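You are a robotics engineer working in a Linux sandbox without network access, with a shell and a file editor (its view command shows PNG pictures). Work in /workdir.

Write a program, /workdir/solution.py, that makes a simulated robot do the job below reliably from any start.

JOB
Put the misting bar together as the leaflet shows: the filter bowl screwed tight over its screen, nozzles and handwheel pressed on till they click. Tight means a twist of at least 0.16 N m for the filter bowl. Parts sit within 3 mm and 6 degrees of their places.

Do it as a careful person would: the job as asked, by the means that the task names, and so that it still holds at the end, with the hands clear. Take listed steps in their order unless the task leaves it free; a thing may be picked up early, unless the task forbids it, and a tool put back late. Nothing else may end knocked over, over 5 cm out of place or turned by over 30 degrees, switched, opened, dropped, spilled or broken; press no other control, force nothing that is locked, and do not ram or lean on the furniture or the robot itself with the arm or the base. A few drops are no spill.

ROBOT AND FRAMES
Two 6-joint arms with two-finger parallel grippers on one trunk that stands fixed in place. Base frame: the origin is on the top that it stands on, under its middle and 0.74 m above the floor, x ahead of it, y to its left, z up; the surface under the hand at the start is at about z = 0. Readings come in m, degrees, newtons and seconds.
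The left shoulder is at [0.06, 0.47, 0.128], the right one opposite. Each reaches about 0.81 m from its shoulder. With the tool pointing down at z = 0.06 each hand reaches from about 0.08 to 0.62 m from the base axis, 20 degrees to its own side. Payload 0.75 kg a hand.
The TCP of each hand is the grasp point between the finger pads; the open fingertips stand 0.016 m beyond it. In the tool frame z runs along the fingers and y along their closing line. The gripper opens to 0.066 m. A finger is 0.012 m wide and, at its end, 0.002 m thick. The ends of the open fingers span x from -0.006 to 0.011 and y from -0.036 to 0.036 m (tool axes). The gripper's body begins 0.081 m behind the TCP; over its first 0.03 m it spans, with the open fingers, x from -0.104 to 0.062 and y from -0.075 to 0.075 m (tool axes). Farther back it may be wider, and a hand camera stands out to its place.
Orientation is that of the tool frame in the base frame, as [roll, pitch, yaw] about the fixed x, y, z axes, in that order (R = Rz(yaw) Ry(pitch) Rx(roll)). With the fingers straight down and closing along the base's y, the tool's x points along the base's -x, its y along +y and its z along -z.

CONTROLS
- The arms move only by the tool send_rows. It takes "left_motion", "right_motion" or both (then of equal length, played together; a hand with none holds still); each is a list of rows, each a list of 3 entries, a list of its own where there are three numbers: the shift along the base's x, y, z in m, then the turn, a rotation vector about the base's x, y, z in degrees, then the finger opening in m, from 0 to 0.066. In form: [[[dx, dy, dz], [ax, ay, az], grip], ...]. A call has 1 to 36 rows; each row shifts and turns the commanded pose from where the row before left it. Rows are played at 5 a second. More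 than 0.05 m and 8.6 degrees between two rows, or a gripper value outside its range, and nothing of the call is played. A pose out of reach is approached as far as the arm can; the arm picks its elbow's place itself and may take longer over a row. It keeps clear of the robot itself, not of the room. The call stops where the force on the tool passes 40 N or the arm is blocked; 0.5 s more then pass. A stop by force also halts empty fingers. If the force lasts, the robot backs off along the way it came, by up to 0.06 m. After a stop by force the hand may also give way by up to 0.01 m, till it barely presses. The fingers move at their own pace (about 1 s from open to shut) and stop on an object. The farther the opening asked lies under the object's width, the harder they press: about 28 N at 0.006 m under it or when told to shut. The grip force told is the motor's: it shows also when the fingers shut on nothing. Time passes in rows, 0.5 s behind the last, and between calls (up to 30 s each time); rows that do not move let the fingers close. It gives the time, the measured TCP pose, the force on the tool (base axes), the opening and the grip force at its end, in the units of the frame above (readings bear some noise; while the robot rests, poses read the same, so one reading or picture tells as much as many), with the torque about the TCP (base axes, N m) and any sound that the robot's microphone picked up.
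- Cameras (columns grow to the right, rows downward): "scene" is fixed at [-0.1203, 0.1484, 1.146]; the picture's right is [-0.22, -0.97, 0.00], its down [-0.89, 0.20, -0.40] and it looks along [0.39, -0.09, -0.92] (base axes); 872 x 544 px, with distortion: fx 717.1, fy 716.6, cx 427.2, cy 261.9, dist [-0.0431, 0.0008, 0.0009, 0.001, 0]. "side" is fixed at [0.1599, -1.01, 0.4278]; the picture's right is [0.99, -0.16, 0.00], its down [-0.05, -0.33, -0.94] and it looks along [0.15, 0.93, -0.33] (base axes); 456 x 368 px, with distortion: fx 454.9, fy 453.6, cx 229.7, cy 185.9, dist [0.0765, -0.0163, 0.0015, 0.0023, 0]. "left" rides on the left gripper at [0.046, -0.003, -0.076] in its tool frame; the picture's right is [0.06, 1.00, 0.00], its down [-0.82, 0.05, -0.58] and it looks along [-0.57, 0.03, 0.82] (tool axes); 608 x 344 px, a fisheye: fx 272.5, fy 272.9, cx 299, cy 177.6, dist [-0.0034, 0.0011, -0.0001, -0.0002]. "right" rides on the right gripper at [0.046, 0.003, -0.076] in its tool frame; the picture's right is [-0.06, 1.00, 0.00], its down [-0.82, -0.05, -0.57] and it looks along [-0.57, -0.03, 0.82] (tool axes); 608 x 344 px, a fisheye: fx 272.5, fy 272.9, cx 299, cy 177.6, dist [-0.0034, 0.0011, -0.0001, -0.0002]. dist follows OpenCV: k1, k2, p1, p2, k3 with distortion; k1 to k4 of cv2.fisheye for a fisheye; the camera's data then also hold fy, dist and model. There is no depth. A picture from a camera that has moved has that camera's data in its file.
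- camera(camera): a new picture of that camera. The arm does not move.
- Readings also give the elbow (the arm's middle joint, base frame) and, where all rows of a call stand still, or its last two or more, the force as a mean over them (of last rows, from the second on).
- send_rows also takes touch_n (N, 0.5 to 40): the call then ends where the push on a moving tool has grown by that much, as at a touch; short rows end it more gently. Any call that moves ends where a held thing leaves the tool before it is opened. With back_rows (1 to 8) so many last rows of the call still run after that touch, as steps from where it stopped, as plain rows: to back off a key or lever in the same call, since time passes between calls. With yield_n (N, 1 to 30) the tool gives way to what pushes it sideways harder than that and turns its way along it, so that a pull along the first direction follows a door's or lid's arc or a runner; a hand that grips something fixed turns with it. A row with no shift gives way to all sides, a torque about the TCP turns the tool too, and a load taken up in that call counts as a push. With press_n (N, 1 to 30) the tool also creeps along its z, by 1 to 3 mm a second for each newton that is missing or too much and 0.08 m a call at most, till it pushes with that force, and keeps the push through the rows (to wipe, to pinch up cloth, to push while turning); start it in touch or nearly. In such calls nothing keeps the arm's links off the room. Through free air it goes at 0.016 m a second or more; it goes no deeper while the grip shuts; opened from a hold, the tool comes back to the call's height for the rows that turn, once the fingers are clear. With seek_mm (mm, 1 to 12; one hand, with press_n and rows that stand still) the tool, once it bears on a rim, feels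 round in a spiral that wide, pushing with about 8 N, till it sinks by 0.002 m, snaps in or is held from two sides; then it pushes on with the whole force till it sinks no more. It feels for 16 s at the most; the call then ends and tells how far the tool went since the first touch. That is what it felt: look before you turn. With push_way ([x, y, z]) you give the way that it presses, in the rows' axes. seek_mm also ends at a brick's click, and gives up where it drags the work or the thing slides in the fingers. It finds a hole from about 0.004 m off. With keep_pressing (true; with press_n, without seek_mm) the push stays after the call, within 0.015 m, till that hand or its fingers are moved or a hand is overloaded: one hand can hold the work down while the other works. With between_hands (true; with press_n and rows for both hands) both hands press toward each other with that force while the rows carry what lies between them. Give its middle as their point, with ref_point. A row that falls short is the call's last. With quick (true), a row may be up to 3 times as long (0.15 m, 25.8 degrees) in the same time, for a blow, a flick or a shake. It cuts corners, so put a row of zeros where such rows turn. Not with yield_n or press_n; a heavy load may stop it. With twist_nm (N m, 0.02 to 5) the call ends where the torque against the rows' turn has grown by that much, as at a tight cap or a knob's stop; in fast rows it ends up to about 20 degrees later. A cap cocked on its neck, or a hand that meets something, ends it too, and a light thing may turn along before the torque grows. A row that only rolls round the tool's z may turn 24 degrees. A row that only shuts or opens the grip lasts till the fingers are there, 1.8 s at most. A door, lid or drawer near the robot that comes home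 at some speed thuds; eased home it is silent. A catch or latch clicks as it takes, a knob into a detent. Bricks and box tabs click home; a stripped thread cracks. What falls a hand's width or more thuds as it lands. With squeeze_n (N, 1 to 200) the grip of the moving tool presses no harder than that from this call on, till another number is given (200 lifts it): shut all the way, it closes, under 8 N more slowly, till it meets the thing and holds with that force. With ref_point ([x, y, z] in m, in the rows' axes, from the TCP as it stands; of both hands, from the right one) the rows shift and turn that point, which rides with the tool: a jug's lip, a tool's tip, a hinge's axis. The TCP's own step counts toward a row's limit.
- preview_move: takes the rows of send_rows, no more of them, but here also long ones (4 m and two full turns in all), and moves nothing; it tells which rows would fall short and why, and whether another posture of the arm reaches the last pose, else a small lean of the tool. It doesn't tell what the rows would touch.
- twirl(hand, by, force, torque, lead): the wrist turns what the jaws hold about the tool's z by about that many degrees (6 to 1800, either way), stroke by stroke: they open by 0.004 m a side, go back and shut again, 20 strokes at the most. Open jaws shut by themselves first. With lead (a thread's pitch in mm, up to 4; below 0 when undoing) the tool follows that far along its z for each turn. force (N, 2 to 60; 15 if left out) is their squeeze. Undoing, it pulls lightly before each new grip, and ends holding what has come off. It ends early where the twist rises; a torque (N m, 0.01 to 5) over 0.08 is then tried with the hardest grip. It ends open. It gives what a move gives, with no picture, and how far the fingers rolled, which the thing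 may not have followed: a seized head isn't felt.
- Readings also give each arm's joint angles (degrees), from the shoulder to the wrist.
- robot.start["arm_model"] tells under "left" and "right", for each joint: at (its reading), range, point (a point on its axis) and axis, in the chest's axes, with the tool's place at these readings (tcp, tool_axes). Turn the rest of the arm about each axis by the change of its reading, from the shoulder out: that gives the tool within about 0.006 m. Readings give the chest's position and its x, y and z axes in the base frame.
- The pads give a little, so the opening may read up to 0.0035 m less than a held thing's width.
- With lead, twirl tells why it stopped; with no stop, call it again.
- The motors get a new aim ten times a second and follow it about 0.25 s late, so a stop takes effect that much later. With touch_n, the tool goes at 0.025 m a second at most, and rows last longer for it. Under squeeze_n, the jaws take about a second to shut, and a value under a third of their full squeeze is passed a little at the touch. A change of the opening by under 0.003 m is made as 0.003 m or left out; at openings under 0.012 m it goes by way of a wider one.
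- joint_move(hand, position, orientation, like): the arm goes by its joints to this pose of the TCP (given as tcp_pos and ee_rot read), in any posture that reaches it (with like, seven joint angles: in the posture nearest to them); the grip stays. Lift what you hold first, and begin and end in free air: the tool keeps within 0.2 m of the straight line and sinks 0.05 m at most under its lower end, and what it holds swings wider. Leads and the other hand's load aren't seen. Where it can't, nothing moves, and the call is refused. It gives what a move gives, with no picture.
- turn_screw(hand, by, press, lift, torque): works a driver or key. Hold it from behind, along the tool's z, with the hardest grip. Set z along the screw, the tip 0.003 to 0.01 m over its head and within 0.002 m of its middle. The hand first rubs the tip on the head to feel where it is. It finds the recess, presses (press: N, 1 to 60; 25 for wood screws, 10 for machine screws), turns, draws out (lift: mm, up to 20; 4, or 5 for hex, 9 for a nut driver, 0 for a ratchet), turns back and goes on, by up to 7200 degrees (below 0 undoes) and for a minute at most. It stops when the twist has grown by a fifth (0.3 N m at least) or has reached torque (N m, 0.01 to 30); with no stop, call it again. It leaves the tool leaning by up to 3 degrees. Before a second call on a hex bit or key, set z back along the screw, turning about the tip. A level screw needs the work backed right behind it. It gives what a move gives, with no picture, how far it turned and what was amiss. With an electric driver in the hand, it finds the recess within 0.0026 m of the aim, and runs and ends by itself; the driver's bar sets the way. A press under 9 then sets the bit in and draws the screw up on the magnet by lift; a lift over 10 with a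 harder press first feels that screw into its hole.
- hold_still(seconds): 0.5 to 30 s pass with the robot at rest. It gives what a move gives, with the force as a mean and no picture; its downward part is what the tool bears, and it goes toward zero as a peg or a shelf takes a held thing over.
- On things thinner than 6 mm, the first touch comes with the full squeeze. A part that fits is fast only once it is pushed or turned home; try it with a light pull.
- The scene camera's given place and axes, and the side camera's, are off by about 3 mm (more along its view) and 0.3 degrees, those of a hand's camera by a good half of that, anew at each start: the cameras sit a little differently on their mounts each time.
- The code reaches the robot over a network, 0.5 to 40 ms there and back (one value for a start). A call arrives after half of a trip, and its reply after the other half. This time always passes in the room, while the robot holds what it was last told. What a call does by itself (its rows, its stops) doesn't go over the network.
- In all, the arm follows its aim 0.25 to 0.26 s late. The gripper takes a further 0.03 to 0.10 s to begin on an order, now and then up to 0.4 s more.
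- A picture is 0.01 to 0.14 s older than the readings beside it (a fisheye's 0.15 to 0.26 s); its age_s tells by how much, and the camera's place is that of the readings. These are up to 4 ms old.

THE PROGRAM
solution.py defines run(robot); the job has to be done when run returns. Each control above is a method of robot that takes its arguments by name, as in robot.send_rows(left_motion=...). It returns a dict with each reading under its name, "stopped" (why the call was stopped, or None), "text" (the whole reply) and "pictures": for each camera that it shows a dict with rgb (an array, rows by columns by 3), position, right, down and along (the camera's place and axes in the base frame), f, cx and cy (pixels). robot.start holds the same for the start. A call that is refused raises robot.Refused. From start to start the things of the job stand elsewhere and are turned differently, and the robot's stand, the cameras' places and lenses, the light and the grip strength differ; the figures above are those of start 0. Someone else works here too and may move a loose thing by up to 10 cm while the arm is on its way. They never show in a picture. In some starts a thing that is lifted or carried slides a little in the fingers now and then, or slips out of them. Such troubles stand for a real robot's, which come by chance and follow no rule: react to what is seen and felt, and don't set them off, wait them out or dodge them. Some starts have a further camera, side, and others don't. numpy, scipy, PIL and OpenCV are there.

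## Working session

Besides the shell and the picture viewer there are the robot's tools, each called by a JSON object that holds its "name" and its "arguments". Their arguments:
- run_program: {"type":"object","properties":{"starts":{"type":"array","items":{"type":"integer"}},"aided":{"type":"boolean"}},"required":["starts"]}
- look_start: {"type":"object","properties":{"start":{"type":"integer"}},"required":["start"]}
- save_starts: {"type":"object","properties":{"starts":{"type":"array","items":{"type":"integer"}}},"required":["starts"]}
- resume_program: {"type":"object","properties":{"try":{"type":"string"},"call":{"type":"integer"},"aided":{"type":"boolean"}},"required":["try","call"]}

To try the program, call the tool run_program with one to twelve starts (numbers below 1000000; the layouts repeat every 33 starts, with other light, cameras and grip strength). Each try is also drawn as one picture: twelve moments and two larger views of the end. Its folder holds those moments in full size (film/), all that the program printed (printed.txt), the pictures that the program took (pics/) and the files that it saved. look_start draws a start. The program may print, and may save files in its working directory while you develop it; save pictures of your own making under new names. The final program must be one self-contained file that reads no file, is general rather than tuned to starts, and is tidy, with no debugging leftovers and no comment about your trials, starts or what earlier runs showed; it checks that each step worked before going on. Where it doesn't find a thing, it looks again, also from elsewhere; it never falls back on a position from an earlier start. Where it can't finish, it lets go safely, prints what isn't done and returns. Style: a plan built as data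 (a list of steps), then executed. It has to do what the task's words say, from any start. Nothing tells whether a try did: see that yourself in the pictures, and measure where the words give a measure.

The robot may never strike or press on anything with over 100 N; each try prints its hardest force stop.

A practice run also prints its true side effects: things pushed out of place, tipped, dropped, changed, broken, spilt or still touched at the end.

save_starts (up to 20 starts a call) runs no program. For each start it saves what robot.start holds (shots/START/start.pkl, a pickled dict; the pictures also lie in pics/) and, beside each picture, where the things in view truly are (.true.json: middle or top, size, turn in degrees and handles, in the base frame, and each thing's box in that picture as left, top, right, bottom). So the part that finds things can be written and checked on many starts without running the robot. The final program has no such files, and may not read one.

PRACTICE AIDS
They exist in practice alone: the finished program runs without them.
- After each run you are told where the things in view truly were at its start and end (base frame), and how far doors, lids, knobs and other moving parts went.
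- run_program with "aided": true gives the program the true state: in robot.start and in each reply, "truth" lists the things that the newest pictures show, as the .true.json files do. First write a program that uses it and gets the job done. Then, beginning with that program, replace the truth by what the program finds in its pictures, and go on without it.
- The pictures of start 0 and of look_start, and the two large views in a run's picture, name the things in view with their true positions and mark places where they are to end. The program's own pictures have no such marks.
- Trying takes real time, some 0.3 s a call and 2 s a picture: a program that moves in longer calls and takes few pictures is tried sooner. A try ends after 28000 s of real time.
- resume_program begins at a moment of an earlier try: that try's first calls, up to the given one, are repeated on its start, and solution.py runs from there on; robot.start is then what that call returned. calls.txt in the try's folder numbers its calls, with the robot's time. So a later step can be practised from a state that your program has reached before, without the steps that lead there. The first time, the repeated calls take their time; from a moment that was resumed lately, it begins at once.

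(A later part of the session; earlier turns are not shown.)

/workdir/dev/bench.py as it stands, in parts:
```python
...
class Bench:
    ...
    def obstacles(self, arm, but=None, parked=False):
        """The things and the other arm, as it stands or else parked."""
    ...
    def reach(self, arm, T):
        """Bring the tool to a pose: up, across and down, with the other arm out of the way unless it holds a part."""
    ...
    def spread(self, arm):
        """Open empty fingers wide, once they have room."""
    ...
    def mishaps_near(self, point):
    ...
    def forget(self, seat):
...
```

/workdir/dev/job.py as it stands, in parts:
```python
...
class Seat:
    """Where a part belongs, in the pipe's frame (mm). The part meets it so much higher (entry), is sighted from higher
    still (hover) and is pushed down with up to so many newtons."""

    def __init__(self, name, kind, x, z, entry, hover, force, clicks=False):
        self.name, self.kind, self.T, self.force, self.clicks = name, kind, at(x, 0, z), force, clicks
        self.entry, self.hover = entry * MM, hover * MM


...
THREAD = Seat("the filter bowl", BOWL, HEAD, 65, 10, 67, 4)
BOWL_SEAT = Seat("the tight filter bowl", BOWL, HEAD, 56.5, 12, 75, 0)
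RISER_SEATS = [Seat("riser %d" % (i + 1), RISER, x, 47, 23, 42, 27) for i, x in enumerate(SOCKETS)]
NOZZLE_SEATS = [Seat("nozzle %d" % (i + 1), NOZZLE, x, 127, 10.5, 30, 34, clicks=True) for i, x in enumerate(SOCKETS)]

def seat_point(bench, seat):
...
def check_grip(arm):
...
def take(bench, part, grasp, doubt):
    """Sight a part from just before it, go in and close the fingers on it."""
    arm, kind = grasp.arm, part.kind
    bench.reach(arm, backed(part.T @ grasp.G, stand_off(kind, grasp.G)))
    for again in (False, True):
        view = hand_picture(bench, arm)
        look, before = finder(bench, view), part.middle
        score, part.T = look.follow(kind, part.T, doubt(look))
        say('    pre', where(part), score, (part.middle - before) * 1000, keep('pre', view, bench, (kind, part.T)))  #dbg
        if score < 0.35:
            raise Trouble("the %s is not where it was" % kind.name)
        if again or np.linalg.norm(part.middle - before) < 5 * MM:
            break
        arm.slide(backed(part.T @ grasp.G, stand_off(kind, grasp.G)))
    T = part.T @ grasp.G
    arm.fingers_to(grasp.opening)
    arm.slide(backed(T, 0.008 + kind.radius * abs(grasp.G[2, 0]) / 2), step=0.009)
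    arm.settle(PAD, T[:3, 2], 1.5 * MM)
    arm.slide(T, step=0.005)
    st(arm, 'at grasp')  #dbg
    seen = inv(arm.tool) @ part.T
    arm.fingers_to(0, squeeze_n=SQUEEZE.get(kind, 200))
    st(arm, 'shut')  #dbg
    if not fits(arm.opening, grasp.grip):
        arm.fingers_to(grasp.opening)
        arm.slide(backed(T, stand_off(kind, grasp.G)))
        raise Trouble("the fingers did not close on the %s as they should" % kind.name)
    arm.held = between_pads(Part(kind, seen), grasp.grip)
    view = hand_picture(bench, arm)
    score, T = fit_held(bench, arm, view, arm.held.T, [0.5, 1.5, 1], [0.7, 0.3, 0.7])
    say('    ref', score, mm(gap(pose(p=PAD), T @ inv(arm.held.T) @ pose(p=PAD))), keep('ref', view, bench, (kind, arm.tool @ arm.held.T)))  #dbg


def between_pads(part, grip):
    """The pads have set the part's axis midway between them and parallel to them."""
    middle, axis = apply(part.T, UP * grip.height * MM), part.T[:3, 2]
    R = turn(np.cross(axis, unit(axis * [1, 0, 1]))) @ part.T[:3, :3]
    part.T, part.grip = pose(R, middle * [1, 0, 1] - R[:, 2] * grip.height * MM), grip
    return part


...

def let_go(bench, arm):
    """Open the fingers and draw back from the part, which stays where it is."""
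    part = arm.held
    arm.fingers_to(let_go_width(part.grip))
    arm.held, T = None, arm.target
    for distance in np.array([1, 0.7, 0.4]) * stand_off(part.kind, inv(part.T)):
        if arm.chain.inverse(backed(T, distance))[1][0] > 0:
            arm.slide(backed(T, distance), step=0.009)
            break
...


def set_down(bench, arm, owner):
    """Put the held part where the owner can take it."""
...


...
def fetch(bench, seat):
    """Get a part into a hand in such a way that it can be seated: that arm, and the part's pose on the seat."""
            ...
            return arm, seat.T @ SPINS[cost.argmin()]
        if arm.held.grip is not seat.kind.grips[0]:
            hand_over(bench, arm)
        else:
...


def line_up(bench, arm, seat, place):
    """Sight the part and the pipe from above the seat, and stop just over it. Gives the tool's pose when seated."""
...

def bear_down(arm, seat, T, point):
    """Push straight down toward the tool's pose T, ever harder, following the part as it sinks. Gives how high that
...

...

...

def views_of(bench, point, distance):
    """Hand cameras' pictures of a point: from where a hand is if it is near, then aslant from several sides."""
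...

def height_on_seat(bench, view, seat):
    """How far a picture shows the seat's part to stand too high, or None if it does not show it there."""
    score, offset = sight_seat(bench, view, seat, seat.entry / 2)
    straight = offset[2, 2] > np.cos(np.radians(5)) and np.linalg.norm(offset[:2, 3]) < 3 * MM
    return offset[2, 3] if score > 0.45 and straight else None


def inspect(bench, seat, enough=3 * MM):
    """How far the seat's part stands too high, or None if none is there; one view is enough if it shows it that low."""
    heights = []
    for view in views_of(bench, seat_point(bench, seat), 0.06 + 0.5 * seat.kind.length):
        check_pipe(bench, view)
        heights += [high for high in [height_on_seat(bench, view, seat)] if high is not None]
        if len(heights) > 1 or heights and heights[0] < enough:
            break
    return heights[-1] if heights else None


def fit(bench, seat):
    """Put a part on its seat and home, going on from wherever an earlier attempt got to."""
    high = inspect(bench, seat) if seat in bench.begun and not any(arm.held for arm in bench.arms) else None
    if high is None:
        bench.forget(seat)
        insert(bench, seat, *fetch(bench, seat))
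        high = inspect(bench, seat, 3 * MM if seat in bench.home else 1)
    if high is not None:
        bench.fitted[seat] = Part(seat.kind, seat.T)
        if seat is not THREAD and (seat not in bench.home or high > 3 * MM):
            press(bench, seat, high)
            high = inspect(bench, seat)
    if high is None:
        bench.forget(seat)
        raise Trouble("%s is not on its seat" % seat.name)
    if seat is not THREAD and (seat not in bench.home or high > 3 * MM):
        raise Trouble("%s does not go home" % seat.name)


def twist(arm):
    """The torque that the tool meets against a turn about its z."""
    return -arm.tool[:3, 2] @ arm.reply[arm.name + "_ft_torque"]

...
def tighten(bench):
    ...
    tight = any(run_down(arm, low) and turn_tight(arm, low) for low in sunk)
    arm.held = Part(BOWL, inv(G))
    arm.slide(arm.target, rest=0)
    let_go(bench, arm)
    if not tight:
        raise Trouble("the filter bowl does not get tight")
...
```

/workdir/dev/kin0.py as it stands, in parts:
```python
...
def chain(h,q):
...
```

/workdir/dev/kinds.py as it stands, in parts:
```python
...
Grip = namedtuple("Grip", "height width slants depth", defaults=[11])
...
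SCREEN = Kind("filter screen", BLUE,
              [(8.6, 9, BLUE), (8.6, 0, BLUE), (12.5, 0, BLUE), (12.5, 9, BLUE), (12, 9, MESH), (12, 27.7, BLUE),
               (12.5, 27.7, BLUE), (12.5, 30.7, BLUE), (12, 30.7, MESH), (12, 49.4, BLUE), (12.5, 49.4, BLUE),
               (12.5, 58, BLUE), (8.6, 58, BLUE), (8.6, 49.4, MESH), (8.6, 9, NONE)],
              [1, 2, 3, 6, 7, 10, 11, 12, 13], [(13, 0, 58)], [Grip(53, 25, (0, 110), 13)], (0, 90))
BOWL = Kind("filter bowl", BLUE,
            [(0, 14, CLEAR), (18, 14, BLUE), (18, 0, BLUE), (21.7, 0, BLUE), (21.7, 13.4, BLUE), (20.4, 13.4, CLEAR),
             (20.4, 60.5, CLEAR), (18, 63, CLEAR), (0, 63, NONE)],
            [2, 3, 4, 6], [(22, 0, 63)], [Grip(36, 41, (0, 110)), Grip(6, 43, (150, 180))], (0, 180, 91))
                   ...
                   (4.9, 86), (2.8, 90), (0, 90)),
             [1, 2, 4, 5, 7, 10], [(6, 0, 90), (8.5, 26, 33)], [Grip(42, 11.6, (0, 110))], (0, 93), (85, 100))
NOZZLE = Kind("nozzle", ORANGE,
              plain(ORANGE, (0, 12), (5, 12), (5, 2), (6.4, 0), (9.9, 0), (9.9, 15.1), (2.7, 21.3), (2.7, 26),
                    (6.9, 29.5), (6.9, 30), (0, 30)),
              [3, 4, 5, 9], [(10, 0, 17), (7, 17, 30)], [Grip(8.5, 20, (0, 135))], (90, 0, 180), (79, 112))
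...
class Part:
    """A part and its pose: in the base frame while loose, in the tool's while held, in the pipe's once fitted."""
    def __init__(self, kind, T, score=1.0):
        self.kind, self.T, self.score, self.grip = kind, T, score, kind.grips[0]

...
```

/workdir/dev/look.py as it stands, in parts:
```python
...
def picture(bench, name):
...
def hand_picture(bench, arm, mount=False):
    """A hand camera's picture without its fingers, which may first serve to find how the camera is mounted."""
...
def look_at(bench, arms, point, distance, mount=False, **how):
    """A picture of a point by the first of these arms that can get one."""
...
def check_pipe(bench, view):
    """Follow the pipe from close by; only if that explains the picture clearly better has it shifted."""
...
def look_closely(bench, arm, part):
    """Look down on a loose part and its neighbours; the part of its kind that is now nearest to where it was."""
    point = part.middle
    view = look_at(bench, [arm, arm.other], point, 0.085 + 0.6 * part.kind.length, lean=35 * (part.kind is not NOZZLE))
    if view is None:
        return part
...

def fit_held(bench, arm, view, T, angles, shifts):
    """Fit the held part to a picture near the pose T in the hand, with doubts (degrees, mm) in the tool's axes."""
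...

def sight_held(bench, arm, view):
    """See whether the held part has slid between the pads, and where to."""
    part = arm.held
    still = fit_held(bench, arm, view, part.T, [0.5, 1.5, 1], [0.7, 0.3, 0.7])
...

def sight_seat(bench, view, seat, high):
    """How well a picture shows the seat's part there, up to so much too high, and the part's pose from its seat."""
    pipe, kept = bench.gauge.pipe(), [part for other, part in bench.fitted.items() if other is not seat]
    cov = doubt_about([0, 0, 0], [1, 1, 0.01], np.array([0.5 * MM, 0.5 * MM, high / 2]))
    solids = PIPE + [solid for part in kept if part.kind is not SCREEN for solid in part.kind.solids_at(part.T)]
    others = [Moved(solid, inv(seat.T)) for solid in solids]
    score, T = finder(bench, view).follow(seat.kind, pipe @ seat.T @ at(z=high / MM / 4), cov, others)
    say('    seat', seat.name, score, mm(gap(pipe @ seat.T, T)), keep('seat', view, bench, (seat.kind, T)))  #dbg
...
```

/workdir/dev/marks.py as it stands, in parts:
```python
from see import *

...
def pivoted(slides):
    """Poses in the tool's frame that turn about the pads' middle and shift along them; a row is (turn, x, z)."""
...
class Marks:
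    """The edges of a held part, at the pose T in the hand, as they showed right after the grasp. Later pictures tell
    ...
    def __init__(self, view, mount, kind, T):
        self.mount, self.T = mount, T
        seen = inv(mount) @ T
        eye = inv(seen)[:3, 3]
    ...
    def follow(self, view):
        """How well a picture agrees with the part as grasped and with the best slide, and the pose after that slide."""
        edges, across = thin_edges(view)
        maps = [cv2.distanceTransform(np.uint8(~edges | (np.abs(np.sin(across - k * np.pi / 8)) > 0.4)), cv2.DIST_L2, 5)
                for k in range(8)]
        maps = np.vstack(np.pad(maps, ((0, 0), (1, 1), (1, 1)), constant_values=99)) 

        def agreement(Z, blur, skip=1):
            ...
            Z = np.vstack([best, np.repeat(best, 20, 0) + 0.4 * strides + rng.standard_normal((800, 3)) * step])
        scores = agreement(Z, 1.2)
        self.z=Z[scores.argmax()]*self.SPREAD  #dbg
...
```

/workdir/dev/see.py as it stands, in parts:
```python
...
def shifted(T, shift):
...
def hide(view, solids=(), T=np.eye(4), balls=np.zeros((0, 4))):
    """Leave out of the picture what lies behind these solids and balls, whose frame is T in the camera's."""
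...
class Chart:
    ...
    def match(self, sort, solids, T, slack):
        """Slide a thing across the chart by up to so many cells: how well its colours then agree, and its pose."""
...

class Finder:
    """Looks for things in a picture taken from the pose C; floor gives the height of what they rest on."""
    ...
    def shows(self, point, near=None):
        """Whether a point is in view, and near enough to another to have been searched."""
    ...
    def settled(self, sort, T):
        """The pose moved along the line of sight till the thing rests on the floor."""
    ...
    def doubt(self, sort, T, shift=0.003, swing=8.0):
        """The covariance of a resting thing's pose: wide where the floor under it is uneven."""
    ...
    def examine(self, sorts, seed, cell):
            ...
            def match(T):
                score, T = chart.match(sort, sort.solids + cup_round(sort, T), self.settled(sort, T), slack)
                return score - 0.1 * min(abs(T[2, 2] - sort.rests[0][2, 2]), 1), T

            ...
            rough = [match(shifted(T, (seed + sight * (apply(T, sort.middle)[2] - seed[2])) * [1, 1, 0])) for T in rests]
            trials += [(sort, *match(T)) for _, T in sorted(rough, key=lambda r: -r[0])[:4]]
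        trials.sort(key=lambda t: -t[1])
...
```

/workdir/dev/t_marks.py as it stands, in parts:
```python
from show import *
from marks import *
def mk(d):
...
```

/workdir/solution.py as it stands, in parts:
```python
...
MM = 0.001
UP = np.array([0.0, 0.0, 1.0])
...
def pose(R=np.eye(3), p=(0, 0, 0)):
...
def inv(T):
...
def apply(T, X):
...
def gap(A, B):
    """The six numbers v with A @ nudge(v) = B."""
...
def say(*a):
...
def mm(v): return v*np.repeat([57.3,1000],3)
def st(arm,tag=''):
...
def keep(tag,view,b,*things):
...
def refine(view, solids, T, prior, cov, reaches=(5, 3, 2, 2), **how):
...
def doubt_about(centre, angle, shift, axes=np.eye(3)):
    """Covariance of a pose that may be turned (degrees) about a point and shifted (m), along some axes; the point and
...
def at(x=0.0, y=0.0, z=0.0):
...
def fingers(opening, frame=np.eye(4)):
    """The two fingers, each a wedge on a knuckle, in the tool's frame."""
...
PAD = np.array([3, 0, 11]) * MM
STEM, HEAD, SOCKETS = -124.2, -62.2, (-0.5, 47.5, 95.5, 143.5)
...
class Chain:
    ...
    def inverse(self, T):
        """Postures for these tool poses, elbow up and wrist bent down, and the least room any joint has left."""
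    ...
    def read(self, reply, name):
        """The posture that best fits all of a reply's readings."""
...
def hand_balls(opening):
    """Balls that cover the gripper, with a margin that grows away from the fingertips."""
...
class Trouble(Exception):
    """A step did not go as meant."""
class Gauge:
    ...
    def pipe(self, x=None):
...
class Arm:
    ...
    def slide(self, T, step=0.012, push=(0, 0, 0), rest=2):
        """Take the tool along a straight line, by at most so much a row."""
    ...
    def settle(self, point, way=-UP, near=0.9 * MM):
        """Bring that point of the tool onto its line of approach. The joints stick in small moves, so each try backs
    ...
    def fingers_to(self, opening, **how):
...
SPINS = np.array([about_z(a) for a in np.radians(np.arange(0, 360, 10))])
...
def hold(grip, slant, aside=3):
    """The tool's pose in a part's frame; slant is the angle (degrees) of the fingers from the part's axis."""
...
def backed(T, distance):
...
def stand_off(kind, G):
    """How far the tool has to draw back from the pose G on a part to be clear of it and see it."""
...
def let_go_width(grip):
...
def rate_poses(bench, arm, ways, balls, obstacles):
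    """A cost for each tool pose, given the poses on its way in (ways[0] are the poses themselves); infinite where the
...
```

```bash
cd /workdir/dev && sed -n 140,330p ../runs/021_start39/out.txt | grep -v "pipe \(left\|right\)\|   riser \[\|   nozzle \[" | cut -c1-130 | head -150
```

```text
 414   grasp riser [ 395.1 -391.5   52.8] tilt 0 head -131 sc 0.91 right 0.49 slant 0 29.6
 423     pre riser [ 395.  -390.8   53. ] tilt 1 head -112 sc 0.91 0.73 [-0.07  0.62  0.18] #47
 430     at grasp miss [-0.83 -0.99  0.5 ] F [0.2  0.33 1.03] open 30.0 0.0
 432     shut miss [-1.91 -1.42 -1.64] F [ 0.   -0.05  0.35] open 10.5 33.0
 432     ref 0.37 [-0.14 -0.66  0.09 -1.94 -0.46 -1.26] #48
 434   seating right 0.3
 447     held [(0.51, [-0.4, 2.0, 0.1, -0.1, -0.3, -1.1]), (0.44, [-0.9, 15.0, 0.0, -4.6, -0.1, 11.6])] #50
 450     lined up miss [-0.37 -0.12 -1.35] F [0.4  0.66 0.94] open 10.5 33.8
 452       push 0 h 20.97 side [0.36 1.25] [0.4 1.3 1.8] open 10.5
 453       push 0 h 18.77 side [-0.04  1.14] [0.4 0.6 0.5] open 10.5
 454       push 0 h 17.6 side [-0.06  0.69] [-0.5  1.4  2.1] open 10.5
 455       push 0 h 17.49 side [-0.03  0.75] [-0.6 -0.9  5.5] open 10.5
 457       push 7.0 h 15.48 side [0.27 0.54] [-0.7  0.4  9.5] open 10.5
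 458       push 14.0 h 14.58 side [0.26 0.63] [ 0.3 -0.7  9.4] open 10.5
 459       push 21.0 h 7.31 side [0.07 0.08] [ 0.6  1.9 11.9] open 10.5
 461       push 21.0 h -0.61 side [0.24 0.12] [ 0.9  1.3 12.7] open 10.5
 462       push 21.0 h -2.43 side [0.25 0.35] [-0.3 -0.9 20.2] open 10.5
 463       push 28.0 h -3.67 side [0.51 0.68] [-0.8 -1.2 25.1] open 10.5
 464       push 31.9 h -3.69 side [0.64 0.75] [-2.3 -3.9 30.4] open 10.5
 473     seat riser 1 0.84 [ 0.01 -0.52  0.    0.28  0.18  2.05] #53
 473 STEP push riser 2 into its socket 0 (real 465 s)
 480   stock right #54
 480   grasp riser [ 393.7 -340.1   52.8] tilt 0 head -151 sc 0.91 right 0.48 slant 0 29.6
 490     pre riser [ 393.7 -339.6   52.9] tilt 0 head -115 sc 0.91 0.69 [-0.04  0.51  0.12] #55
 498     at grasp miss [-0.36 -0.84 -0.19] F [-0.01  0.44  0.88] open 29.8 0.1
 499     shut miss [-0.47 -0.72 -0.53] F [-0.21  0.17  0.8 ] open 10.5 33.2
 499     ref 0.51 [ 0.17 -1.85  0.06 -0.41 -0.38 -0.67] #56
 501   seating right 0.34
 512     held [(0.45, [-0.2, 1.0, 0.0, 0.5, -0.3, 0.2]), (0.47, [0.4, 2.3, -0.0, 1.0, 0.0, -3.1])] #58
 514     lined up miss [ 0.11  0.21 -0.59] F [0.26 0.55 1.12] open 10.5 33.3
 516       push 0 h 19.99 side [0.4  0.56] [-0.1  0.2  0.6] open 10.5
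 517       push 0 h 19.83 side [0.36 0.56] [ 0.3  0.4 10.2] open 10.5
 518       push 7.0 h 19.83 side [0.4  0.66] [-0.6 -1.2 10. ] open 10.5
 519       push 14.0 h 19.86 side [0.42 0.7 ] [ 0.2 -0.7 12.2] open 10.5
 521       push 21.0 h 16.36 side [0.1  0.45] [ 0.6  0.8 16.9] open 10.5
 522       push 21.0 h 15.09 side [0.41 0.7 ] [ 0.6  0.3 19.2] open 10.5
 523       push 28.0 h 5.65 side [ 0.01 -0.03] [ 1.8  2.1 19.2] open 10.5
 525       push 28.0 h -2.01 side [ 0.15 -0.12] [ 1.4  0.1 22.5] open 10.5
 526       push 28.0 h -3.2 side [ 0.17 -0.02] [-0.7 -1.7 33.2] open 10.5
 527       push 28.0 h -3.27 side [0.19 0.01] [ 0.3 -2.3 34.8] open 10.5
 536     seat riser 2 0.74 [ 0.17  0.03 -0.    0.09  0.08  1.13] #61
 536 STEP push riser 3 into its socket 0 (real 528 s)
 542   stock right #62
 542   grasp riser [ 392.5 -289.    52.7] tilt 0 head -168 sc 0.90 right 0.47 slant -0 29.6
 550     pre riser [ 392.3 -287.7   53. ] tilt 0 head -121 sc 0.90 0.71 [-0.15  1.26  0.25] #63
 558     at grasp miss [ 0.73 -0.07 -0.65] F [0.55 0.34 0.74] open 30.0 0.0
 559     shut miss [ 0.28  0.24 -0.85] F [0.31 0.51 1.54] open 10.5 32.8
 559     ref 0.43 [-0.38 -1.31  0.01 -0.15 -0.28 -0.28] #64
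 561   seating right 0.37
 572     held [(0.5, [0.1, 0.8, -0.0, 0.9, -0.0, 0.5]), (0.55, [-0.5, -0.2, 0.0, 1.4, -0.1, -0.9])] #66
 578     lined up miss [-0.25  0.08  0.64] F [0.01 0.02 0.46] open 10.5 33.2
 579       push 0 h 21.39 side [-1.16  0.72] [-1.  -0.5  0.4] open 10.5
 580       push 0 h 19.62 side [-0.18  0.71] [ 0.9 -0.4  3.2] open 10.5
 581       push 0 h 19.62 side [-0.18  0.71] [ 0.7 -1.7  8.4] open 10.5
 583       push 7.0 h 17.96 side [0.13 1.31] [ 0.2 -1.1  7.5] open 10.5
 584       push 14.0 h 16.0 side [0.16 1.29] [ 0.  -0.5  9.9] open 10.5
 585       push 21.0 h 5.81 side [-0.2   0.21] [ 2.1  2.2 10.2] open 10.5
 587       push 21.0 h -0.33 side [-0.08  0.17] [ 1.9  0.1 17.5] open 10.5
 588       push 21.0 h -1.58 side [0.06 0.81] [-0.1 -2.5 22.1] open 10.5
 590       push 27.9 h -2.75 side [0.34 1.12] [ 0.4 -2.4 29.5] open 10.5
 591       push 27.9 h -2.75 side [0.34 1.12] [-0.3 -2.4 29.9] open 10.5
 599     seat riser 3 0.81 [ 0.44  0.   -0.    0.21  0.18  1.79] #69
 599 STEP push riser 4 into its socket 0 (real 596 s)
 604   stock right #70
 604   grasp riser [ 392.3 -237.6   53. ] tilt 0 head 138 sc 0.76 right 0.4 slant -0 29.6
 610     pre riser [ 392.8 -237.3   53. ] tilt 0 head 175 sc 0.76 0.65 [ 0.5   0.29 -0.05] #71
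 618     at grasp miss [1.11 0.08 0.44] F [-0.14 -0.31  0.78] open 29.8 0.0
 619     shut miss [-0.41  0.14 -0.5 ] F [ 0.18 -0.24  1.64] open 10.5 33.5
 619     ref 0.44 [ 0.71 -2.2   0.04 -1.83  0.2  -0.88] #72
 621   seating right 0.32
 631     held [(0.46, [-0.8, 0.8, -0.1, -0.3, -0.3, -0.3]), (0.46, [-0.8, 2.9, 0.0, 5.2, 0.2, -3.7])] #74
 635     lined up miss [-0.56  0.43  1.1 ] F [0.27 0.37 0.58] open 10.5 32.9
 636       push 0 h 20.88 side [-0.28  0.69] [ 0.  -0.5  1.8] open 10.5
 637       push 0 h 19.89 side [0.37 0.22] [-0.8 -3.1  5.7] open 10.5
 639       push 7.0 h 17.32 side [ 0.37 -0.27] [-0.2 -1.5  8.2] open 10.5
 640       push 14.0 h 14.8 side [ 0.34 -0.53] [ 0.5 -0.2 10.2] open 10.5
 641       push 21.0 h 5.8 side [ 0.2  -0.68] [2.2 1.9 9.9] open 10.5
 643       push 21.0 h -1.03 side [ 0.05 -0.82] [ 1.5 -0.8 16. ] open 10.5
 644       push 21.0 h -2.66 side [ 0.49 -0.32] [-0.4 -1.8 21.4] open 10.5
 646       push 28.0 h -3.85 side [ 0.52 -0.34] [-1.4 -4.  34.2] open 10.5
 647       push 28.0 h -3.88 side [ 0.5  -0.25] [-0.8 -1.4 33. ] open 10.5
 654     seat riser 4 0.72 [ 0.21 -0.47  0.    0.21  0.18  1.15] #77
 654 STEP press nozzle 1 on 0 (real 658 s)
 661   stock right #78
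 661   grasp nozzle [ 425.9 -466.9   10.2] tilt 91 head -140 sc 0.94 right 1.88 slant -75 38.0
 666     pre nozzle [ 425.8 -466.6    9.9] tilt 92 head -139 sc 0.94 0.88 [-0.15  0.36 -0.24] #79
 671     at grasp miss [-0.19 -0.83  0.53] F [ 0.44 -0.22  0.9 ] open 37.8 0.2
 672     shut miss [-0.36  0.03  0.6 ] F [ 0.05 -0.54  1.56] open 19.1 33.0
 672     ref 0.79 [-0.05  0.27 -0.76  0.48  0.02 -0.31] #80
 674   seating right 1.66
 692     held [(0.74, [-0.0, 0.8, -0.6, 0.5, 0.0, -0.2]), (0.74, [-0.2, 0.9, -0.6, 0.5, 0.0, -0.3])] #82
 694     lined up miss [ 0.77 -0.23 -0.07] F [0.22 0.45 0.74] open 19.1 32.6
 695       push 0 h 7.79 side [ 0.71 -0.68] [-0.3 -0.8  0.5] open 19.1
 697       push 0 h 6.96 side [ 0.64 -0.12] [-0.6  1.1  3.1] open 19.1
 698       push 0 h 6.97 side [ 0.61 -0.09] [-0.7 -0.9  2.6] open 19.1
 699       push 7.0 h 6.11 side [0.22 0.02] [ 1.2 -0.5  6.1] open 19.1
 700       push 14.0 h 4.86 side [-0.27  0.44] [ 2.  -0.1 12.6] open 19.1
 702       push 21.0 h 3.42 side [-0.13  0.63] [ 1.  -1.3 19.7] open 19.1
 703     heard: snap
 703       push 28.0 h -4.94 side [-0.87  1.31] [ 0.  -1.9 22.9] open 19.1
 710     seat nozzle 1 0.79 [ 0.69  0.19 -0.   -0.75 -0.21 -1.08] #85
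 710 STEP press nozzle 2 on 0 (real 722 s)
 721   stock right #86
 721   grasp nozzle [ 205.2 -244.8   10. ] tilt 90 head -44 sc 0.91 right 1.47 slant -45 38.0
 731     pre nozzle [ 204.6 -243.8   10.5] tilt 90 head -45 sc 0.91 0.85 [-0.68  0.99  0.52] #87
 736     at grasp miss [0.16 0.31 0.16] F [0.49 0.29 1.03] open 37.9 0.0
 737     shut miss [-0.05  0.3  -0.87] F [ 0.21 -0.11  0.81] open 19.1 33.1
 737     ref 0.71 [ 0.07  0.08  0.26 -0.16  0.04 -0.93] #88
 739   seating right 1.04
 753     held [(0.75, [0.0, 0.2, 0.0, -0.2, 0.1, -0.9]), (0.79, [-0.0, 0.6, -0.0, 0.1, 0.2, -1.4])] #90
 755     lined up miss [ 0.46  0.   -0.23] F [ 0.37 -0.03  0.77] open 19.1 33.4
 756       push 0 h 8.23 side [0.36 0.49] [0.  0.6 0.7] open 19.1
 757       push 0 h 7.13 side [0.54 0.41] [ 0.4 -0.3  3.1] open 19.1
 758       push 0 h 6.62 side [0.83 0.77] [-1.  -0.3  3.6] open 19.1
 760       push 7.0 h 6.04 side [0.85 1.13] [-0.4 -0.1  5.4] open 19.1
 761       push 14.0 h 4.03 side [0.96 0.33] [ 0.9  0.1 12.4] open 19.1
 762     heard: snap
 762       push 21.0 h -0.55 side [0.89 0.63] [-0.1  0.8 17.3] open 19.1
 769     seat nozzle 2 0.96 [ 0.51  0.36  0.   -0.43 -0.35  0.19] #93
 769 STEP press nozzle 3 on 0 (real 785 s)
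 778   stock right #94
 778   grasp nozzle [ 433.2 -234.2   19.5] tilt 92 head -86 sc 0.83 right 3.13 slant -45 29.0
 786     pre nozzle [ 433.3 -234.5   16.6] tilt 76 head -86 sc 0.83 0.61 [ 0.1  -0.31 -2.92] #95
 792     at grasp miss [ 0.71 -0.81 -0.54] F [ 0.06 -0.26  1.25] open 29.0 0.1
 793     shut miss [2.28 0.03 0.1 ] F [ 1.45 -0.36  5.64] open 18.7 32.9
 793     ref 0.66 [0.08 4.58 0.31 1.75 0.13 1.39] #96
 795   seating right 1.01
 807     held [(0.37, [0.1, -1.0, 0.3, 0.5, 0.1, -0.0]), (0.78, [0.4, -14.2, 0.4, -1.8, 0.1, -2.9])] #98
 807     SLID
 810     held [(0.82, [-0.0, -0.1, -0.0, -0.0, 0.0, 0.0]), (0.82, [-0.0, -0.1, -0.0, -0.0, 0.0, 0.0])] #100
 812     lined up miss [-0.83 -0.2  -0.24] F [0.3  0.11 0.55] open 18.7 33.3
 813       push 0 h 9.86 side [-0.9  -0.07] [1.3 0.4 3.1] open 18.7
 814       push 0 h 9.46 side [-0.76  0.11] [1.4 0.5 5.5] open 18.7
 815       push 7.0 h 8.35 side [-0.17  0.51] [0.7 0.  8.3] open 18.7
 817       push 14.0 h 6.65 side [0.58 1.32] [ 1.1 -0.5 12.7] open 18.7
 818       push 21.0 h 5.56 side [0.94 2.09] [-1.1 -0.6 20. ] open 18.7
 819     heard: snap
 819       push 28.0 h -0.86 side [1.9  2.45] [ 0.5 -0.2 22.2] open 18.7
 826     seat nozzle 3 0.81 [-0.69  0.55  0.    0.37  0.73  1.06] #103
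 826 STEP press nozzle 4 on 0 (real 848 s)
 833     pipe scene 0.77 420 [ 0.15 -0.01 -0.1   0.05  0.75 -0.05] #104
 833   stock scene #105
 839   stock left #106
 848   stock right #107
 856   stock left #108
 864   stock right #109
 868   stock right #110
 868   grasp nozzle [ 134.6 -319.6   10. ] tilt 90 head -130 sc 0.87 right 1.85 slant -90 38.0
 872     pre nozzle [ 134.7 -319.    10. ] tilt 90 head -130 sc 0.87 0.87 [0.1  0.64 0.09] #111
 877     at grasp miss [-0.09  0.07 -1.  ] F [-0.15  0.38  1.03] open 37.8 0.1
```

```bash
cd /workdir/dev && cp job.py old/job5.py && cp look.py old/look5.py && cp see.py old/see5.py && python3 - <<'EOF'
import re
def sub(f,a,b,n=1):
    s=open(f).read(); assert s.count(a)==n,(f,a,s.count(a)); open(f,'w').write(s.replace(a,b))
# marks
sub('marks.py',"        self.mount, self.T = mount, T\n","        self.mount, self.T, self.slide = mount, T, np.zeros((1, 3))\n")
sub('marks.py','''        """How well a picture agrees with the part as grasped and with the best slide, and the pose after that slide."""
''','''        """The part's pose as a picture shows it, or None if the marks are neither where they were nor elsewhere."""
        if len(self.points) < 40:
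            return self.T
''')
sub('marks.py',"constant_values=99)) \n","constant_values=99))\n")
s=open('marks.py').read()
s=s[:s.index("        scores = agreement(Z, 1.2)")]+'''        still, scores = agreement(self.slide, 1.2)[0], agreement(Z, 1.2)
        self.told = (len(self.points), still, scores.max(), Z[scores.argmax()] * self.SPREAD * [57.3, 1e3, 1e3])  #dbg
        if scores.max() > max(still + 0.15, 0.42):
            self.slide = Z[[scores.argmax()]]
        elif still < 0.25:
            return None
        return pivoted(self.slide * self.SPREAD)[0] @ self.T
'''
open('marks.py','w').write(s)
sub('bench.py',"from see import *","from marks import *")
s=open('look.py').read()
a,b=s.index("def fit_held("),s.index("def sight_seat(")
s=s[:a]+'''def mark_held(bench, arm):
    """Refine the pose of a part that has just been grasped, and note how it shows."""
    part, view, mount = arm.held, hand_picture(bench, arm), bench.gauge.mount(arm.name)
    seen, back = inv(mount) @ part.T, inv(part.T)
    cov = doubt_about(apply(back, PAD), [0.5, 3, 1], np.array([1.2, 0.3, 1.5]) * MM, back[:3, :3])
    fit = refine(view, part.kind.solids, seen, seen, cov, (6, 4, 3, 2, 2), up=(arm.tool @ part.T)[2, :3],
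                 others=fingers(arm.opening, back))
    if fit.score > 0.45:
        part.T = mount @ fit.T
    say('    ref', fit.score, mm(gap(pose(p=PAD), mount @ fit.T @ back @ pose(p=PAD))), keep('ref', view, bench, (part.kind, arm.tool @ part.T)))  #dbg
    part.marks = Marks(view, mount, part.kind, part.T)


def sight_held(bench, arm, view):
    """Follow the held part if it has slid between the pads, and leave it out of the picture. Whether it was seen."""
    part = arm.held
    T = part.marks.follow(view)
    moved = 'LOST' if T is None else 'SLID' if np.abs(T - part.T).max() > 1e-6 else ''  #dbg
    if T is not None:
        part.T = T
    say('    held', *getattr(part.marks, 'told', ()), moved, keep('held', view, bench, (part.kind, arm.tool @ part.T)))  #dbg
    hide(view, part.kind.solids, inv(bench.gauge.mount(arm.name)) @ part.T)
    return T is not None


'''+s[b:]
open('look.py','w').write(s)
sub('look.py','''def sight_seat(bench, view, seat, high):
    """How well a picture shows the seat's part there, up to so much too high, and the part's pose from its seat."""''','''def sight_seat(bench, view, seat, high):
    """How well a picture shows the seat's part there, about so much too high, and the part's pose from its seat."""''')
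sub('look.py',"np.array([0.5 * MM, 0.5 * MM, high / 2]))","np.array([0.5 * MM, 0.5 * MM, seat.entry / 4]))")
sub('look.py',"pipe @ seat.T @ at(z=high / MM / 4)","pipe @ seat.T @ at(z=high / MM)")
sub('look.py','''    point = part.middle
    view = look_at(bench, [arm, arm.other], point, 0.085 + 0.6 * part.kind.length, lean=35 * (part.kind is not NOZZLE))
''','''    point, failures = part.middle, bench.mishaps_near(part.middle)
    view = look_at(bench, [arm, arm.other], point, 0.085 + 0.6 * part.kind.length, twist=(0, 50, -50)[failures % 3],
                   lean=35 * ((part.kind is not NOZZLE) != (failures % 2)))
''')
# see
sub('see.py',"return score - 0.1 * min(abs(T[2, 2] - sort.rests[0][2, 2]), 1), T","return score - min(0.4 * (T[2, 2] - sort.rests[0][2, 2]) ** 2, 0.1), sort, T")
s=open('see.py').read()
a=s.index("            trials += [(sort, *match(T))")
s=s[:a]+'''            trials += [match(T) for _, _, T in promising(rough)]
        results = []
        for colour_score, sort, T in promising(trials):
            T = self.settled(sort, T)
            edge_score, T = self.follow(sort, T, self.doubt(sort, T), tries=1, draws=400)
            results.append(((colour_score + edge_score) / 2, sort, T))
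            TRACE.append((sort.name, round(T[2, 2], 1), round(colour_score, 2), round(edge_score, 2)))  #dbg
        return max(results, key=lambda r: r[0])
'''
s=s.replace('''class Finder:''','''def promising(trials):
    """The best few of some (score, sort, pose) and the best at each other tilt, unless they score far worse."""
    trials = sorted(trials, key=lambda trial: -trial[0])
    tilts = [(sort, round(T[2, 2], 2)) for _, sort, T in trials]
    return [trial for i, trial in enumerate(trials) if (i < 4 or tilts[i] not in tilts[:i]) and trial[0] > trials[0][0] - 0.2]


class Finder:''')
open('see.py','w').write(s)
sub('kinds.py',"Grip(42, 11.6, (0, 110))","Grip(45, 11.6, (0, 110))")
sub('kinds.py',"self.kind, self.T, self.score, self.grip = kind, T, score, kind.grips[0]","self.kind, self.T, self.score, self.grip, self.marks = kind, T, score, kind.grips[0], None")
# job
sub('job.py','''    still (hover) and is pushed down with up to so many newtons."""

    def __init__(self, name, kind, x, z, entry, hover, force, clicks=False):
        self.name, self.kind, self.T, self.force, self.clicks = name, kind, at(x, 0, z), force, clicks
        self.entry, self.hover = entry * MM, hover * MM
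''','''    still (hover) and is pushed down with up to so many newtons, under which the fingers may slide along it (give).
    It may stand on another seat's part (base)."""

    def __init__(self, name, kind, x, z, entry, hover, force, clicks=False, give=1.5, base=None):
        self.name, self.kind, self.T, self.force, self.clicks, self.base = name, kind, at(x, 0, z), force, clicks, base
        self.entry, self.hover, self.give = entry * MM, hover * MM, give * MM
''')
sub('job.py',"RISER, x, 47, 23, 42, 27) for","RISER, x, 47, 23, 42, 27, give=9) for")
sub('job.py','''NOZZLE, x, 127, 10.5, 30, 34, clicks=True) for i, x in enumerate(SOCKETS)]''','''NOZZLE, x, 127, 10.5, 30, 34, clicks=True, base=RISER_SEATS[i])
                for i, x in enumerate(SOCKETS)]''')
sub('job.py',"        if score < 0.35:\n","        if score < (0.35 if bench.mishaps_near(before) > 1 else 0.48):\n")
sub('job.py',"    seen = inv(arm.tool) @ part.T\n","")
s=open('job.py').read()
a,b=s.index("    arm.held = between_pads(Part(kind, seen)"),s.index("def between_pads")
s=s[:a]+'''    arm.held = between_pads(Part(kind, inv(arm.tool) @ part.T), grasp.grip)
    mark_held(bench, arm)


'''+s[b:]
a,b=s.index("def let_go("),s.index("def set_down(")
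s=s[:a]+'''def draw_back(bench, arm, grip, distance):
    """Open the fingers from a grip and draw them back along their length, as far as the arm can."""
    arm.held = None
    arm.fingers_to(let_go_width(grip))
    for T in (backed(arm.target, share * distance) for share in (1, 0.7, 0.4)):
        if arm.chain.inverse(T)[1][0] > 0:
            arm.slide(T, step=0.009)
            break
    bench.spread(arm)


def let_go(bench, arm):
    draw_back(bench, arm, arm.held.grip, stand_off(arm.held.kind, inv(arm.held.T)))


'''+s[b:]
a,b=s.index("def bear_down("),s.index("def views_of(")
s=s[:a]+'''def upward_force(arm):
    return arm.reply[arm.name + "_ft_force"][2]


def bear_down(arm, seat, T, point):
    """Push straight down toward the tool's pose T, ever harder, following the part as it sinks. Gives how high that
    point of the tool ended, and whether the part went home: with a click, or else by bearing the full push down there."""
    def height():
        return (apply(arm.tool, point) - apply(T, point))[2]

    clicks, opening, push, aim, borne = arm.clicks, arm.opening, 0, seat.entry - 2.5 * MM, False
    try:
        while push < 45 and height() > -seat.give - 3 * MM:
            before = height()
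            aim = min(aim, before - 3 * MM)
            arm.slide(shifted(T, UP * aim), step=0.004, push=-UP * push)
            force, stuck = upward_force(arm), before - height() < 0.8 * MM
            say('      push', push, 'h', height() * 1000, 'side', (apply(arm.tool, point) - apply(T, point))[:2] * 1000, np.array(arm.reply[arm.name + '_ft_force']), 'open', arm.opening * 1000)  #dbg
            borne = stuck and force > seat.force
            on_rim = stuck and force > 15 and height() > seat.entry - 1.5 * MM
            sliding = not stuck and force > 15 and height() < -seat.give or abs(arm.opening - opening) > 1.5 * MM
            if borne or on_rim or sliding or seat.clicks and arm.clicks > clicks:
                break
            if stuck or before - height() < 3 * MM and force > 5:
                push += np.clip(seat.force + 2 - force, 2 * stuck, 7 if force < 15 else 5)
    except Trouble:
        borne = True
    arm.slide(shifted(T, UP * height()), step=0.02)
    clicked = seat.clicks and arm.clicks > clicks
    return height(), clicked or borne and -seat.give - 2 * MM < height() < 2 * MM and not (seat.clicks and arm.held)


def stands_in(bench, arm, seat):
    """Whether the held part, wherever a push has made it slide in the fingers, is straight and well down on its seat."""
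    seen = seat.force < 12 or sight_held(bench, arm, hand_picture(bench, arm))
    offset = inv(bench.gauge.pipe() @ seat.T) @ arm.tool @ arm.held.T
    return seen and offset[2, 2] > 0.98 and -4 * MM < offset[2, 3] < seat.entry - 3 * MM


def comes_free(arm):
    """Lift the held part a little, and push it back if it turns out to be stuck."""
    T = arm.target
    for lift in (3, 6, 9, 12):
        arm.slide(shifted(T, UP * lift * MM))
        st(arm, 'lift %d' % lift)  #dbg
        if upward_force(arm) < -7:
            arm.slide(T, push=-UP * 12)
            arm.slide(T)
            return False
    return True


def insert(bench, seat, arm, place):
    """Bring the held part onto its seat, push it down and let go."""
    part = arm.held
    bench.reach(arm, shifted(bench.gauge.pipe() @ place @ inv(part.T), UP * seat.hover))
    for _ in range(3):
        T = line_up(bench, arm, seat, place)
        bench.begun.add(seat)
        try:
            height, home = bear_down(arm, seat, T, part.T[:3, 3])
            stays = home or stands_in(bench, arm, seat) or not comes_free(arm)
        except Trouble:
            home, stays = False, True
        if stays:
            bench.fitted[seat] = Part(seat.kind, seat.T)
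            if home:
                bench.home.add(seat)
            return let_go(bench, arm)
        arm.slide(shifted(T, UP * seat.hover), step=0.006)
        if height < -seat.give - 3 * MM:
            break
    check_grip(arm)
    set_down(bench, arm, arm)
    raise Trouble("%s does not go onto its seat" % seat.name)


def press(bench, seat, high):
    """Press a part that stands so much too high home, with the fingertips on its top. Whether it went home."""
    kind, tip = seat.kind, np.array([3, 0, 16.3]) * MM
    opening, options = 0.019 * (kind is SCREEN), []
    for arm in bench.arms:
        for slant in (0, -15, -30):
            T = bench.gauge.pipe() @ seat.T @ SPINS @ hold(Grip(kind.length / MM, 0, (), 16.3), slant)
            cost = rate_poses(bench, arm, [T, shifted(T, UP * 0.06)], hand_balls(opening), bench.obstacles(arm, seat, True))
            far = np.linalg.norm(T[0, :3, 3] - arm.chain.shoulder)
            options.append((cost.min() - slant / 15 + 2 * far, arm, inv(bench.gauge.pipe()) @ T[cost.argmin()]))
    cost, arm, place = min(options, key=lambda option: option[0])
    if not np.isfinite(cost):
        raise Trouble("%s cannot be reached" % seat.name)
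    bench.reach(arm, shifted(bench.gauge.pipe() @ place, UP * 0.06))
    check_pipe(bench, hand_picture(bench, arm))
    T = bench.gauge.pipe() @ place
    arm.fingers_to(opening, squeeze_n=10)
    arm.slide(shifted(T, UP * (max(high, 0) + 7 * MM)))
    arm.settle(tip)
    height, home = bear_down(arm, seat, T, tip)
    arm.slide(shifted(T, UP * 0.06))
    bench.spread(arm)
    return home and height > -4 * MM


'''+s[b:]
a,b=s.index("def height_on_seat("),s.index("def twist(")
s=s[:a]+'''def height_on_seat(bench, view, seat):
    """How far a picture shows the seat's part to stand too high, or None if it does not show it there."""
    for share in (0.1, 0.7):
        score, offset = sight_seat(bench, view, seat, share * seat.entry)
        if score > 0.45 and offset[2, 2] > np.cos(np.radians(5)) and np.linalg.norm(offset[:2, 3]) < 3 * MM:
            return offset[2, 3]
    return None


def inspect(bench, seat, enough=3 * MM):
    """How far the seat's part stands too high, or None if none is there; one view is enough if it shows it that low."""
    heights = []
    for view in views_of(bench, seat_point(bench, seat), 0.06 + 0.5 * seat.kind.length):
        check_pipe(bench, view)
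        heights += [high for high in [height_on_seat(bench, view, seat)] if high is not None]
        if len(heights) > 1 or heights and heights[0] < enough:
            break
    return min(heights) if heights else None


def fit(bench, seat):
    """Put a part on its seat and home, going on from wherever an earlier attempt got to."""
    hands_free = not any(arm.held for arm in bench.arms)
    high = inspect(bench, seat) if seat in bench.begun and hands_free else None
    if high is None:
        bench.forget(seat)
        if seat.base and seat in bench.begun and hands_free:
            fit(bench, seat.base)
        insert(bench, seat, *fetch(bench, seat))
        high = inspect(bench, seat, 3 * MM if seat in bench.home else 1)
    bench.fitted[seat] = Part(seat.kind, seat.T)
    if seat is THREAD:
        done = high is not None
    else:
        done = seat in bench.home and high is not None and high < 3 * MM
        if not done and press(bench, seat, seat.entry if high is None else high):
            bench.home.add(seat)
            done = (inspect(bench, seat) or 0) < 3 * MM
    if not done:
        if high is None:
            bench.forget(seat)
        raise Trouble("%s is not home on its seat" % seat.name)


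'''+s[b:]
open('job.py','w').write(s)
sub('job.py','''        if arm.held.grip is not seat.kind.grips[0]:
''','''        if arm.held.grip in seat.kind.grips[1:] and arm.held.score > 0:
''')
sub('job.py','''        sight_held(bench, arm, view)
        check_pipe(bench, view)
''','''        if not sight_held(bench, arm, view) and bench.tries < 4:
            part.score = 0
            raise Trouble("the %s has shifted in the fingers" % part.kind.name)
        check_pipe(bench, view)
''')
sub('job.py','''    arm.held = Part(BOWL, inv(G))
    arm.slide(arm.target, rest=0)
    let_go(bench, arm)
''','''    arm.slide(arm.target, rest=0)
    draw_back(bench, arm, BOWL.grips[0], stand_off(BOWL, G))
''')
EOF
cat > b.sh <<'EOF'
#!/bin/bash
cd /workdir/dev && ./mk.sh core log track shapes kin world rig kinds see marks bench look grasp job ${1:-wrap}
EOF
chmod +x b.sh && ./b.sh && python3 -m pyflakes ../solution.py 2>&1 | head; grep -n "cannot be reached" -B12 ../runs/021_start34/out.txt | grep -v "pipe \|   riser \[" | cut -c1-150 | head -60
```

```text
python3.13: No module named pyflakes
260- 660       push 0 h 8.4 side [-0.96  0.47] [0.2 1.1 3.2] open 19.2
261- 661       push 0 h 7.95 side [-0.95  0.62] [1.4 0.1 5.4] open 19.2
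262- 663       push 7.0 h 7.2 side [-0.78  0.62] [-0.7 -1.4  6.6] open 19.2
263- 664       push 14.0 h 6.13 side [-0.33  0.78] [-1.4 -1.2 10.4] open 19.2
264- 665       push 21.0 h 4.7 side [0.27 2.39] [ 0.8 -0.1 18.6] open 19.2
265- 667     heard: snap
266- 667       push 28.0 h 0.5 side [-0.    2.66] [ 0.   0.5 23.6] open 19.2
268- 673     seat nozzle 1 0.66 [-0.43  0.31 -0.   -1.58  0.93  2.11] #88
269- 673 STEP press nozzle 2 on 0 (real 711 s)
270- 681   stock right #89
271- 681       nozzle [ 480.1 -217.5   10.3] tilt 89 head -52 sc 0.90
272: 681 TROUBLE the nozzle cannot be reached
--
301- 748   grasp nozzle [ 210.5 -415.9    9.5] tilt 92 head -64 sc 0.89 right 2.84 slant -90 38.0
302- 755     pre nozzle [ 210.4 -415.6    8.4] tilt 93 head -64 sc 0.89 0.8 [-0.15  0.35 -1.14] #101
303- 759     at grasp miss [ 0.44 -0.36 13.57] F [-0.7 -0.2  1.2] open 37.6 0.1
304- 761     shut miss [ 2.83  1.7  15.45] F [0.49 0.41 7.57] open 0.0 25.5
305- 765 TROUBLE the fingers did not close on the nozzle as they should
306- 765 STEP press nozzle 3 on 1 (real 800 s)
308- 774   stock scene #103
309- 774       nozzle [ 480.7 -216.2    9.9] tilt 90 head -53 sc 0.76
310- 774       nozzle [ 216.6 -414.2    9.9] tilt 90 head -59 sc 0.72
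311- 780   stock right #104
312- 780       nozzle [ 480.3 -217.5   10.1] tilt 88 head -52 sc 0.89
313: 780 TROUBLE the nozzle cannot be reached
--
331- 831       push 0 h 9.29 side [-0.59 -0.41] [0.  0.1 1.1] open 18.8
332- 832       push 0 h 8.72 side [-0.53 -0.47] [ 0.3 -0.6  1.7] open 18.8
333- 833       push 7.0 h 7.5 side [-0.46 -0.31] [ 1.7 -0.5  7.7] open 18.8
334- 834       push 14.0 h 5.89 side [-0.44 -0.1 ] [ 0.3 -0.5 11. ] open 18.8
335- 836       push 21.0 h 4.42 side [-0.66  0.35] [-0.2 -0.1 19. ] open 18.8
336- 837     heard: snap
337- 837       push 28.0 h -0.46 side [-0.96  1.21] [-0.2 -0.2 24.3] open 18.8
339- 844     seat nozzle 3 0.46 [ 0.09  0.52  0.   -0.49 -0.1  -0.69] #114
340- 844 STEP press nozzle 4 on 0 (real 886 s)
341- 857   stock right #115
342- 857       nozzle [ 480.2 -217.7   10.4] tilt 88 head -52 sc 0.90
343: 857 TROUBLE the nozzle cannot be reached
```

```bash
cd /workdir/dev && sed -n '340,375p' ../runs/021_start34/out.txt | grep -v "pipe \|   riser \[" | cut -c1-150; export OMP_NUM_THREADS=1; python3 show.py 021_start34 103,101,89,115
```

```text
 844 STEP press nozzle 4 on 0 (real 886 s)
 857   stock right #115
 857       nozzle [ 480.2 -217.7   10.4] tilt 88 head -52 sc 0.90
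 857 TROUBLE the nozzle cannot be reached
 857 STEP press nozzle 4 on 1 (real 894 s)
 861   stock scene #117
 861       nozzle [ 480.8 -215.8    9.9] tilt 90 head -46 sc 0.72
 867   stock right #118
 867       nozzle [ 480.3 -217.6   10.2] tilt 88 head -53 sc 0.90
 867   grasp nozzle [ 480.3 -217.6   10.2] tilt 88 head -53 sc 0.90 right 10.9 slant -30 27.0
 878     pre nozzle [ 480.9 -218.4    9.7] tilt 82 head -54 sc 0.90 0.67 [ 0.67 -0.79 -0.48] #119
 889     at grasp miss [ 2.92 -4.87  3.05] F [ 1.52 -4.42  8.42] open 26.8 0.3
 890     shut miss [ 2.32 -3.28  1.8 ] F [ 1.39 -2.03  6.65] open 18.4 32.4
 890     ref 0.83 [ 0.21 -3.29  0.43 -0.84 -0.03 -2.29] #120
 892   seating right 0.79
 907     held [(0.37, [-0.1, -3.6, -0.0, -0.7, 0.1, -1.1]), (0.78, [-0.5, -8.8, -0.4, -1.9, 0.1, -0.1])] #122
 907     SLID
 908     held [(0.77, [-0.1, 0.3, -0.3, -0.4, 0.2, 0.0]), (0.81, [0.0, -0.6, 0.0, -1.0, 0.0, 1.4])] #124
 916     lined up miss [ 0.04 -0.28  1.19] F [0.71 0.15 0.7 ] open 18.4 33.1
 917       push 0 h 10.07 side [0.72 0.31] [ 0.5 -0.9  2.1] open 18.4
 918       push 0 h 9.51 side [0.44 0.62] [0.5 0.8 3.5] open 18.4
 920       push 7.0 h 8.59 side [0.6  0.62] [ 0.5 -0.4  6.5] open 18.4
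 921       push 14.0 h 7.45 side [0.34 0.86] [ 0.6  0.6 10.5] open 18.4
 922       push 21.0 h 5.71 side [-0.14  1.27] [ 1.6  0.  19.1] open 18.4
 924     heard: snap
 924       push 28.0 h 1.4 side [-0.1   1.02] [ 0.8  0.9 22.5] open 18.4
 930     seat nozzle 4 0.71 [-0.6   0.19 -0.    0.06  0.6   1.98] #127
 930 STEP check the finished bar 0 (real 973 s)
 935     seat the handwheel 0.86 [-0.25 -0.16  0.   -0.08  0.2   0.85] #129
 935     seat the tight filter bowl 0.5 [ 0.23 -0.28  0.    0.07 -0.1   1.69] #130
 935     seat nozzle 1 0.55 [ 0.   -0.33  0.   -0.38 -0.05 -0.96] #131
```

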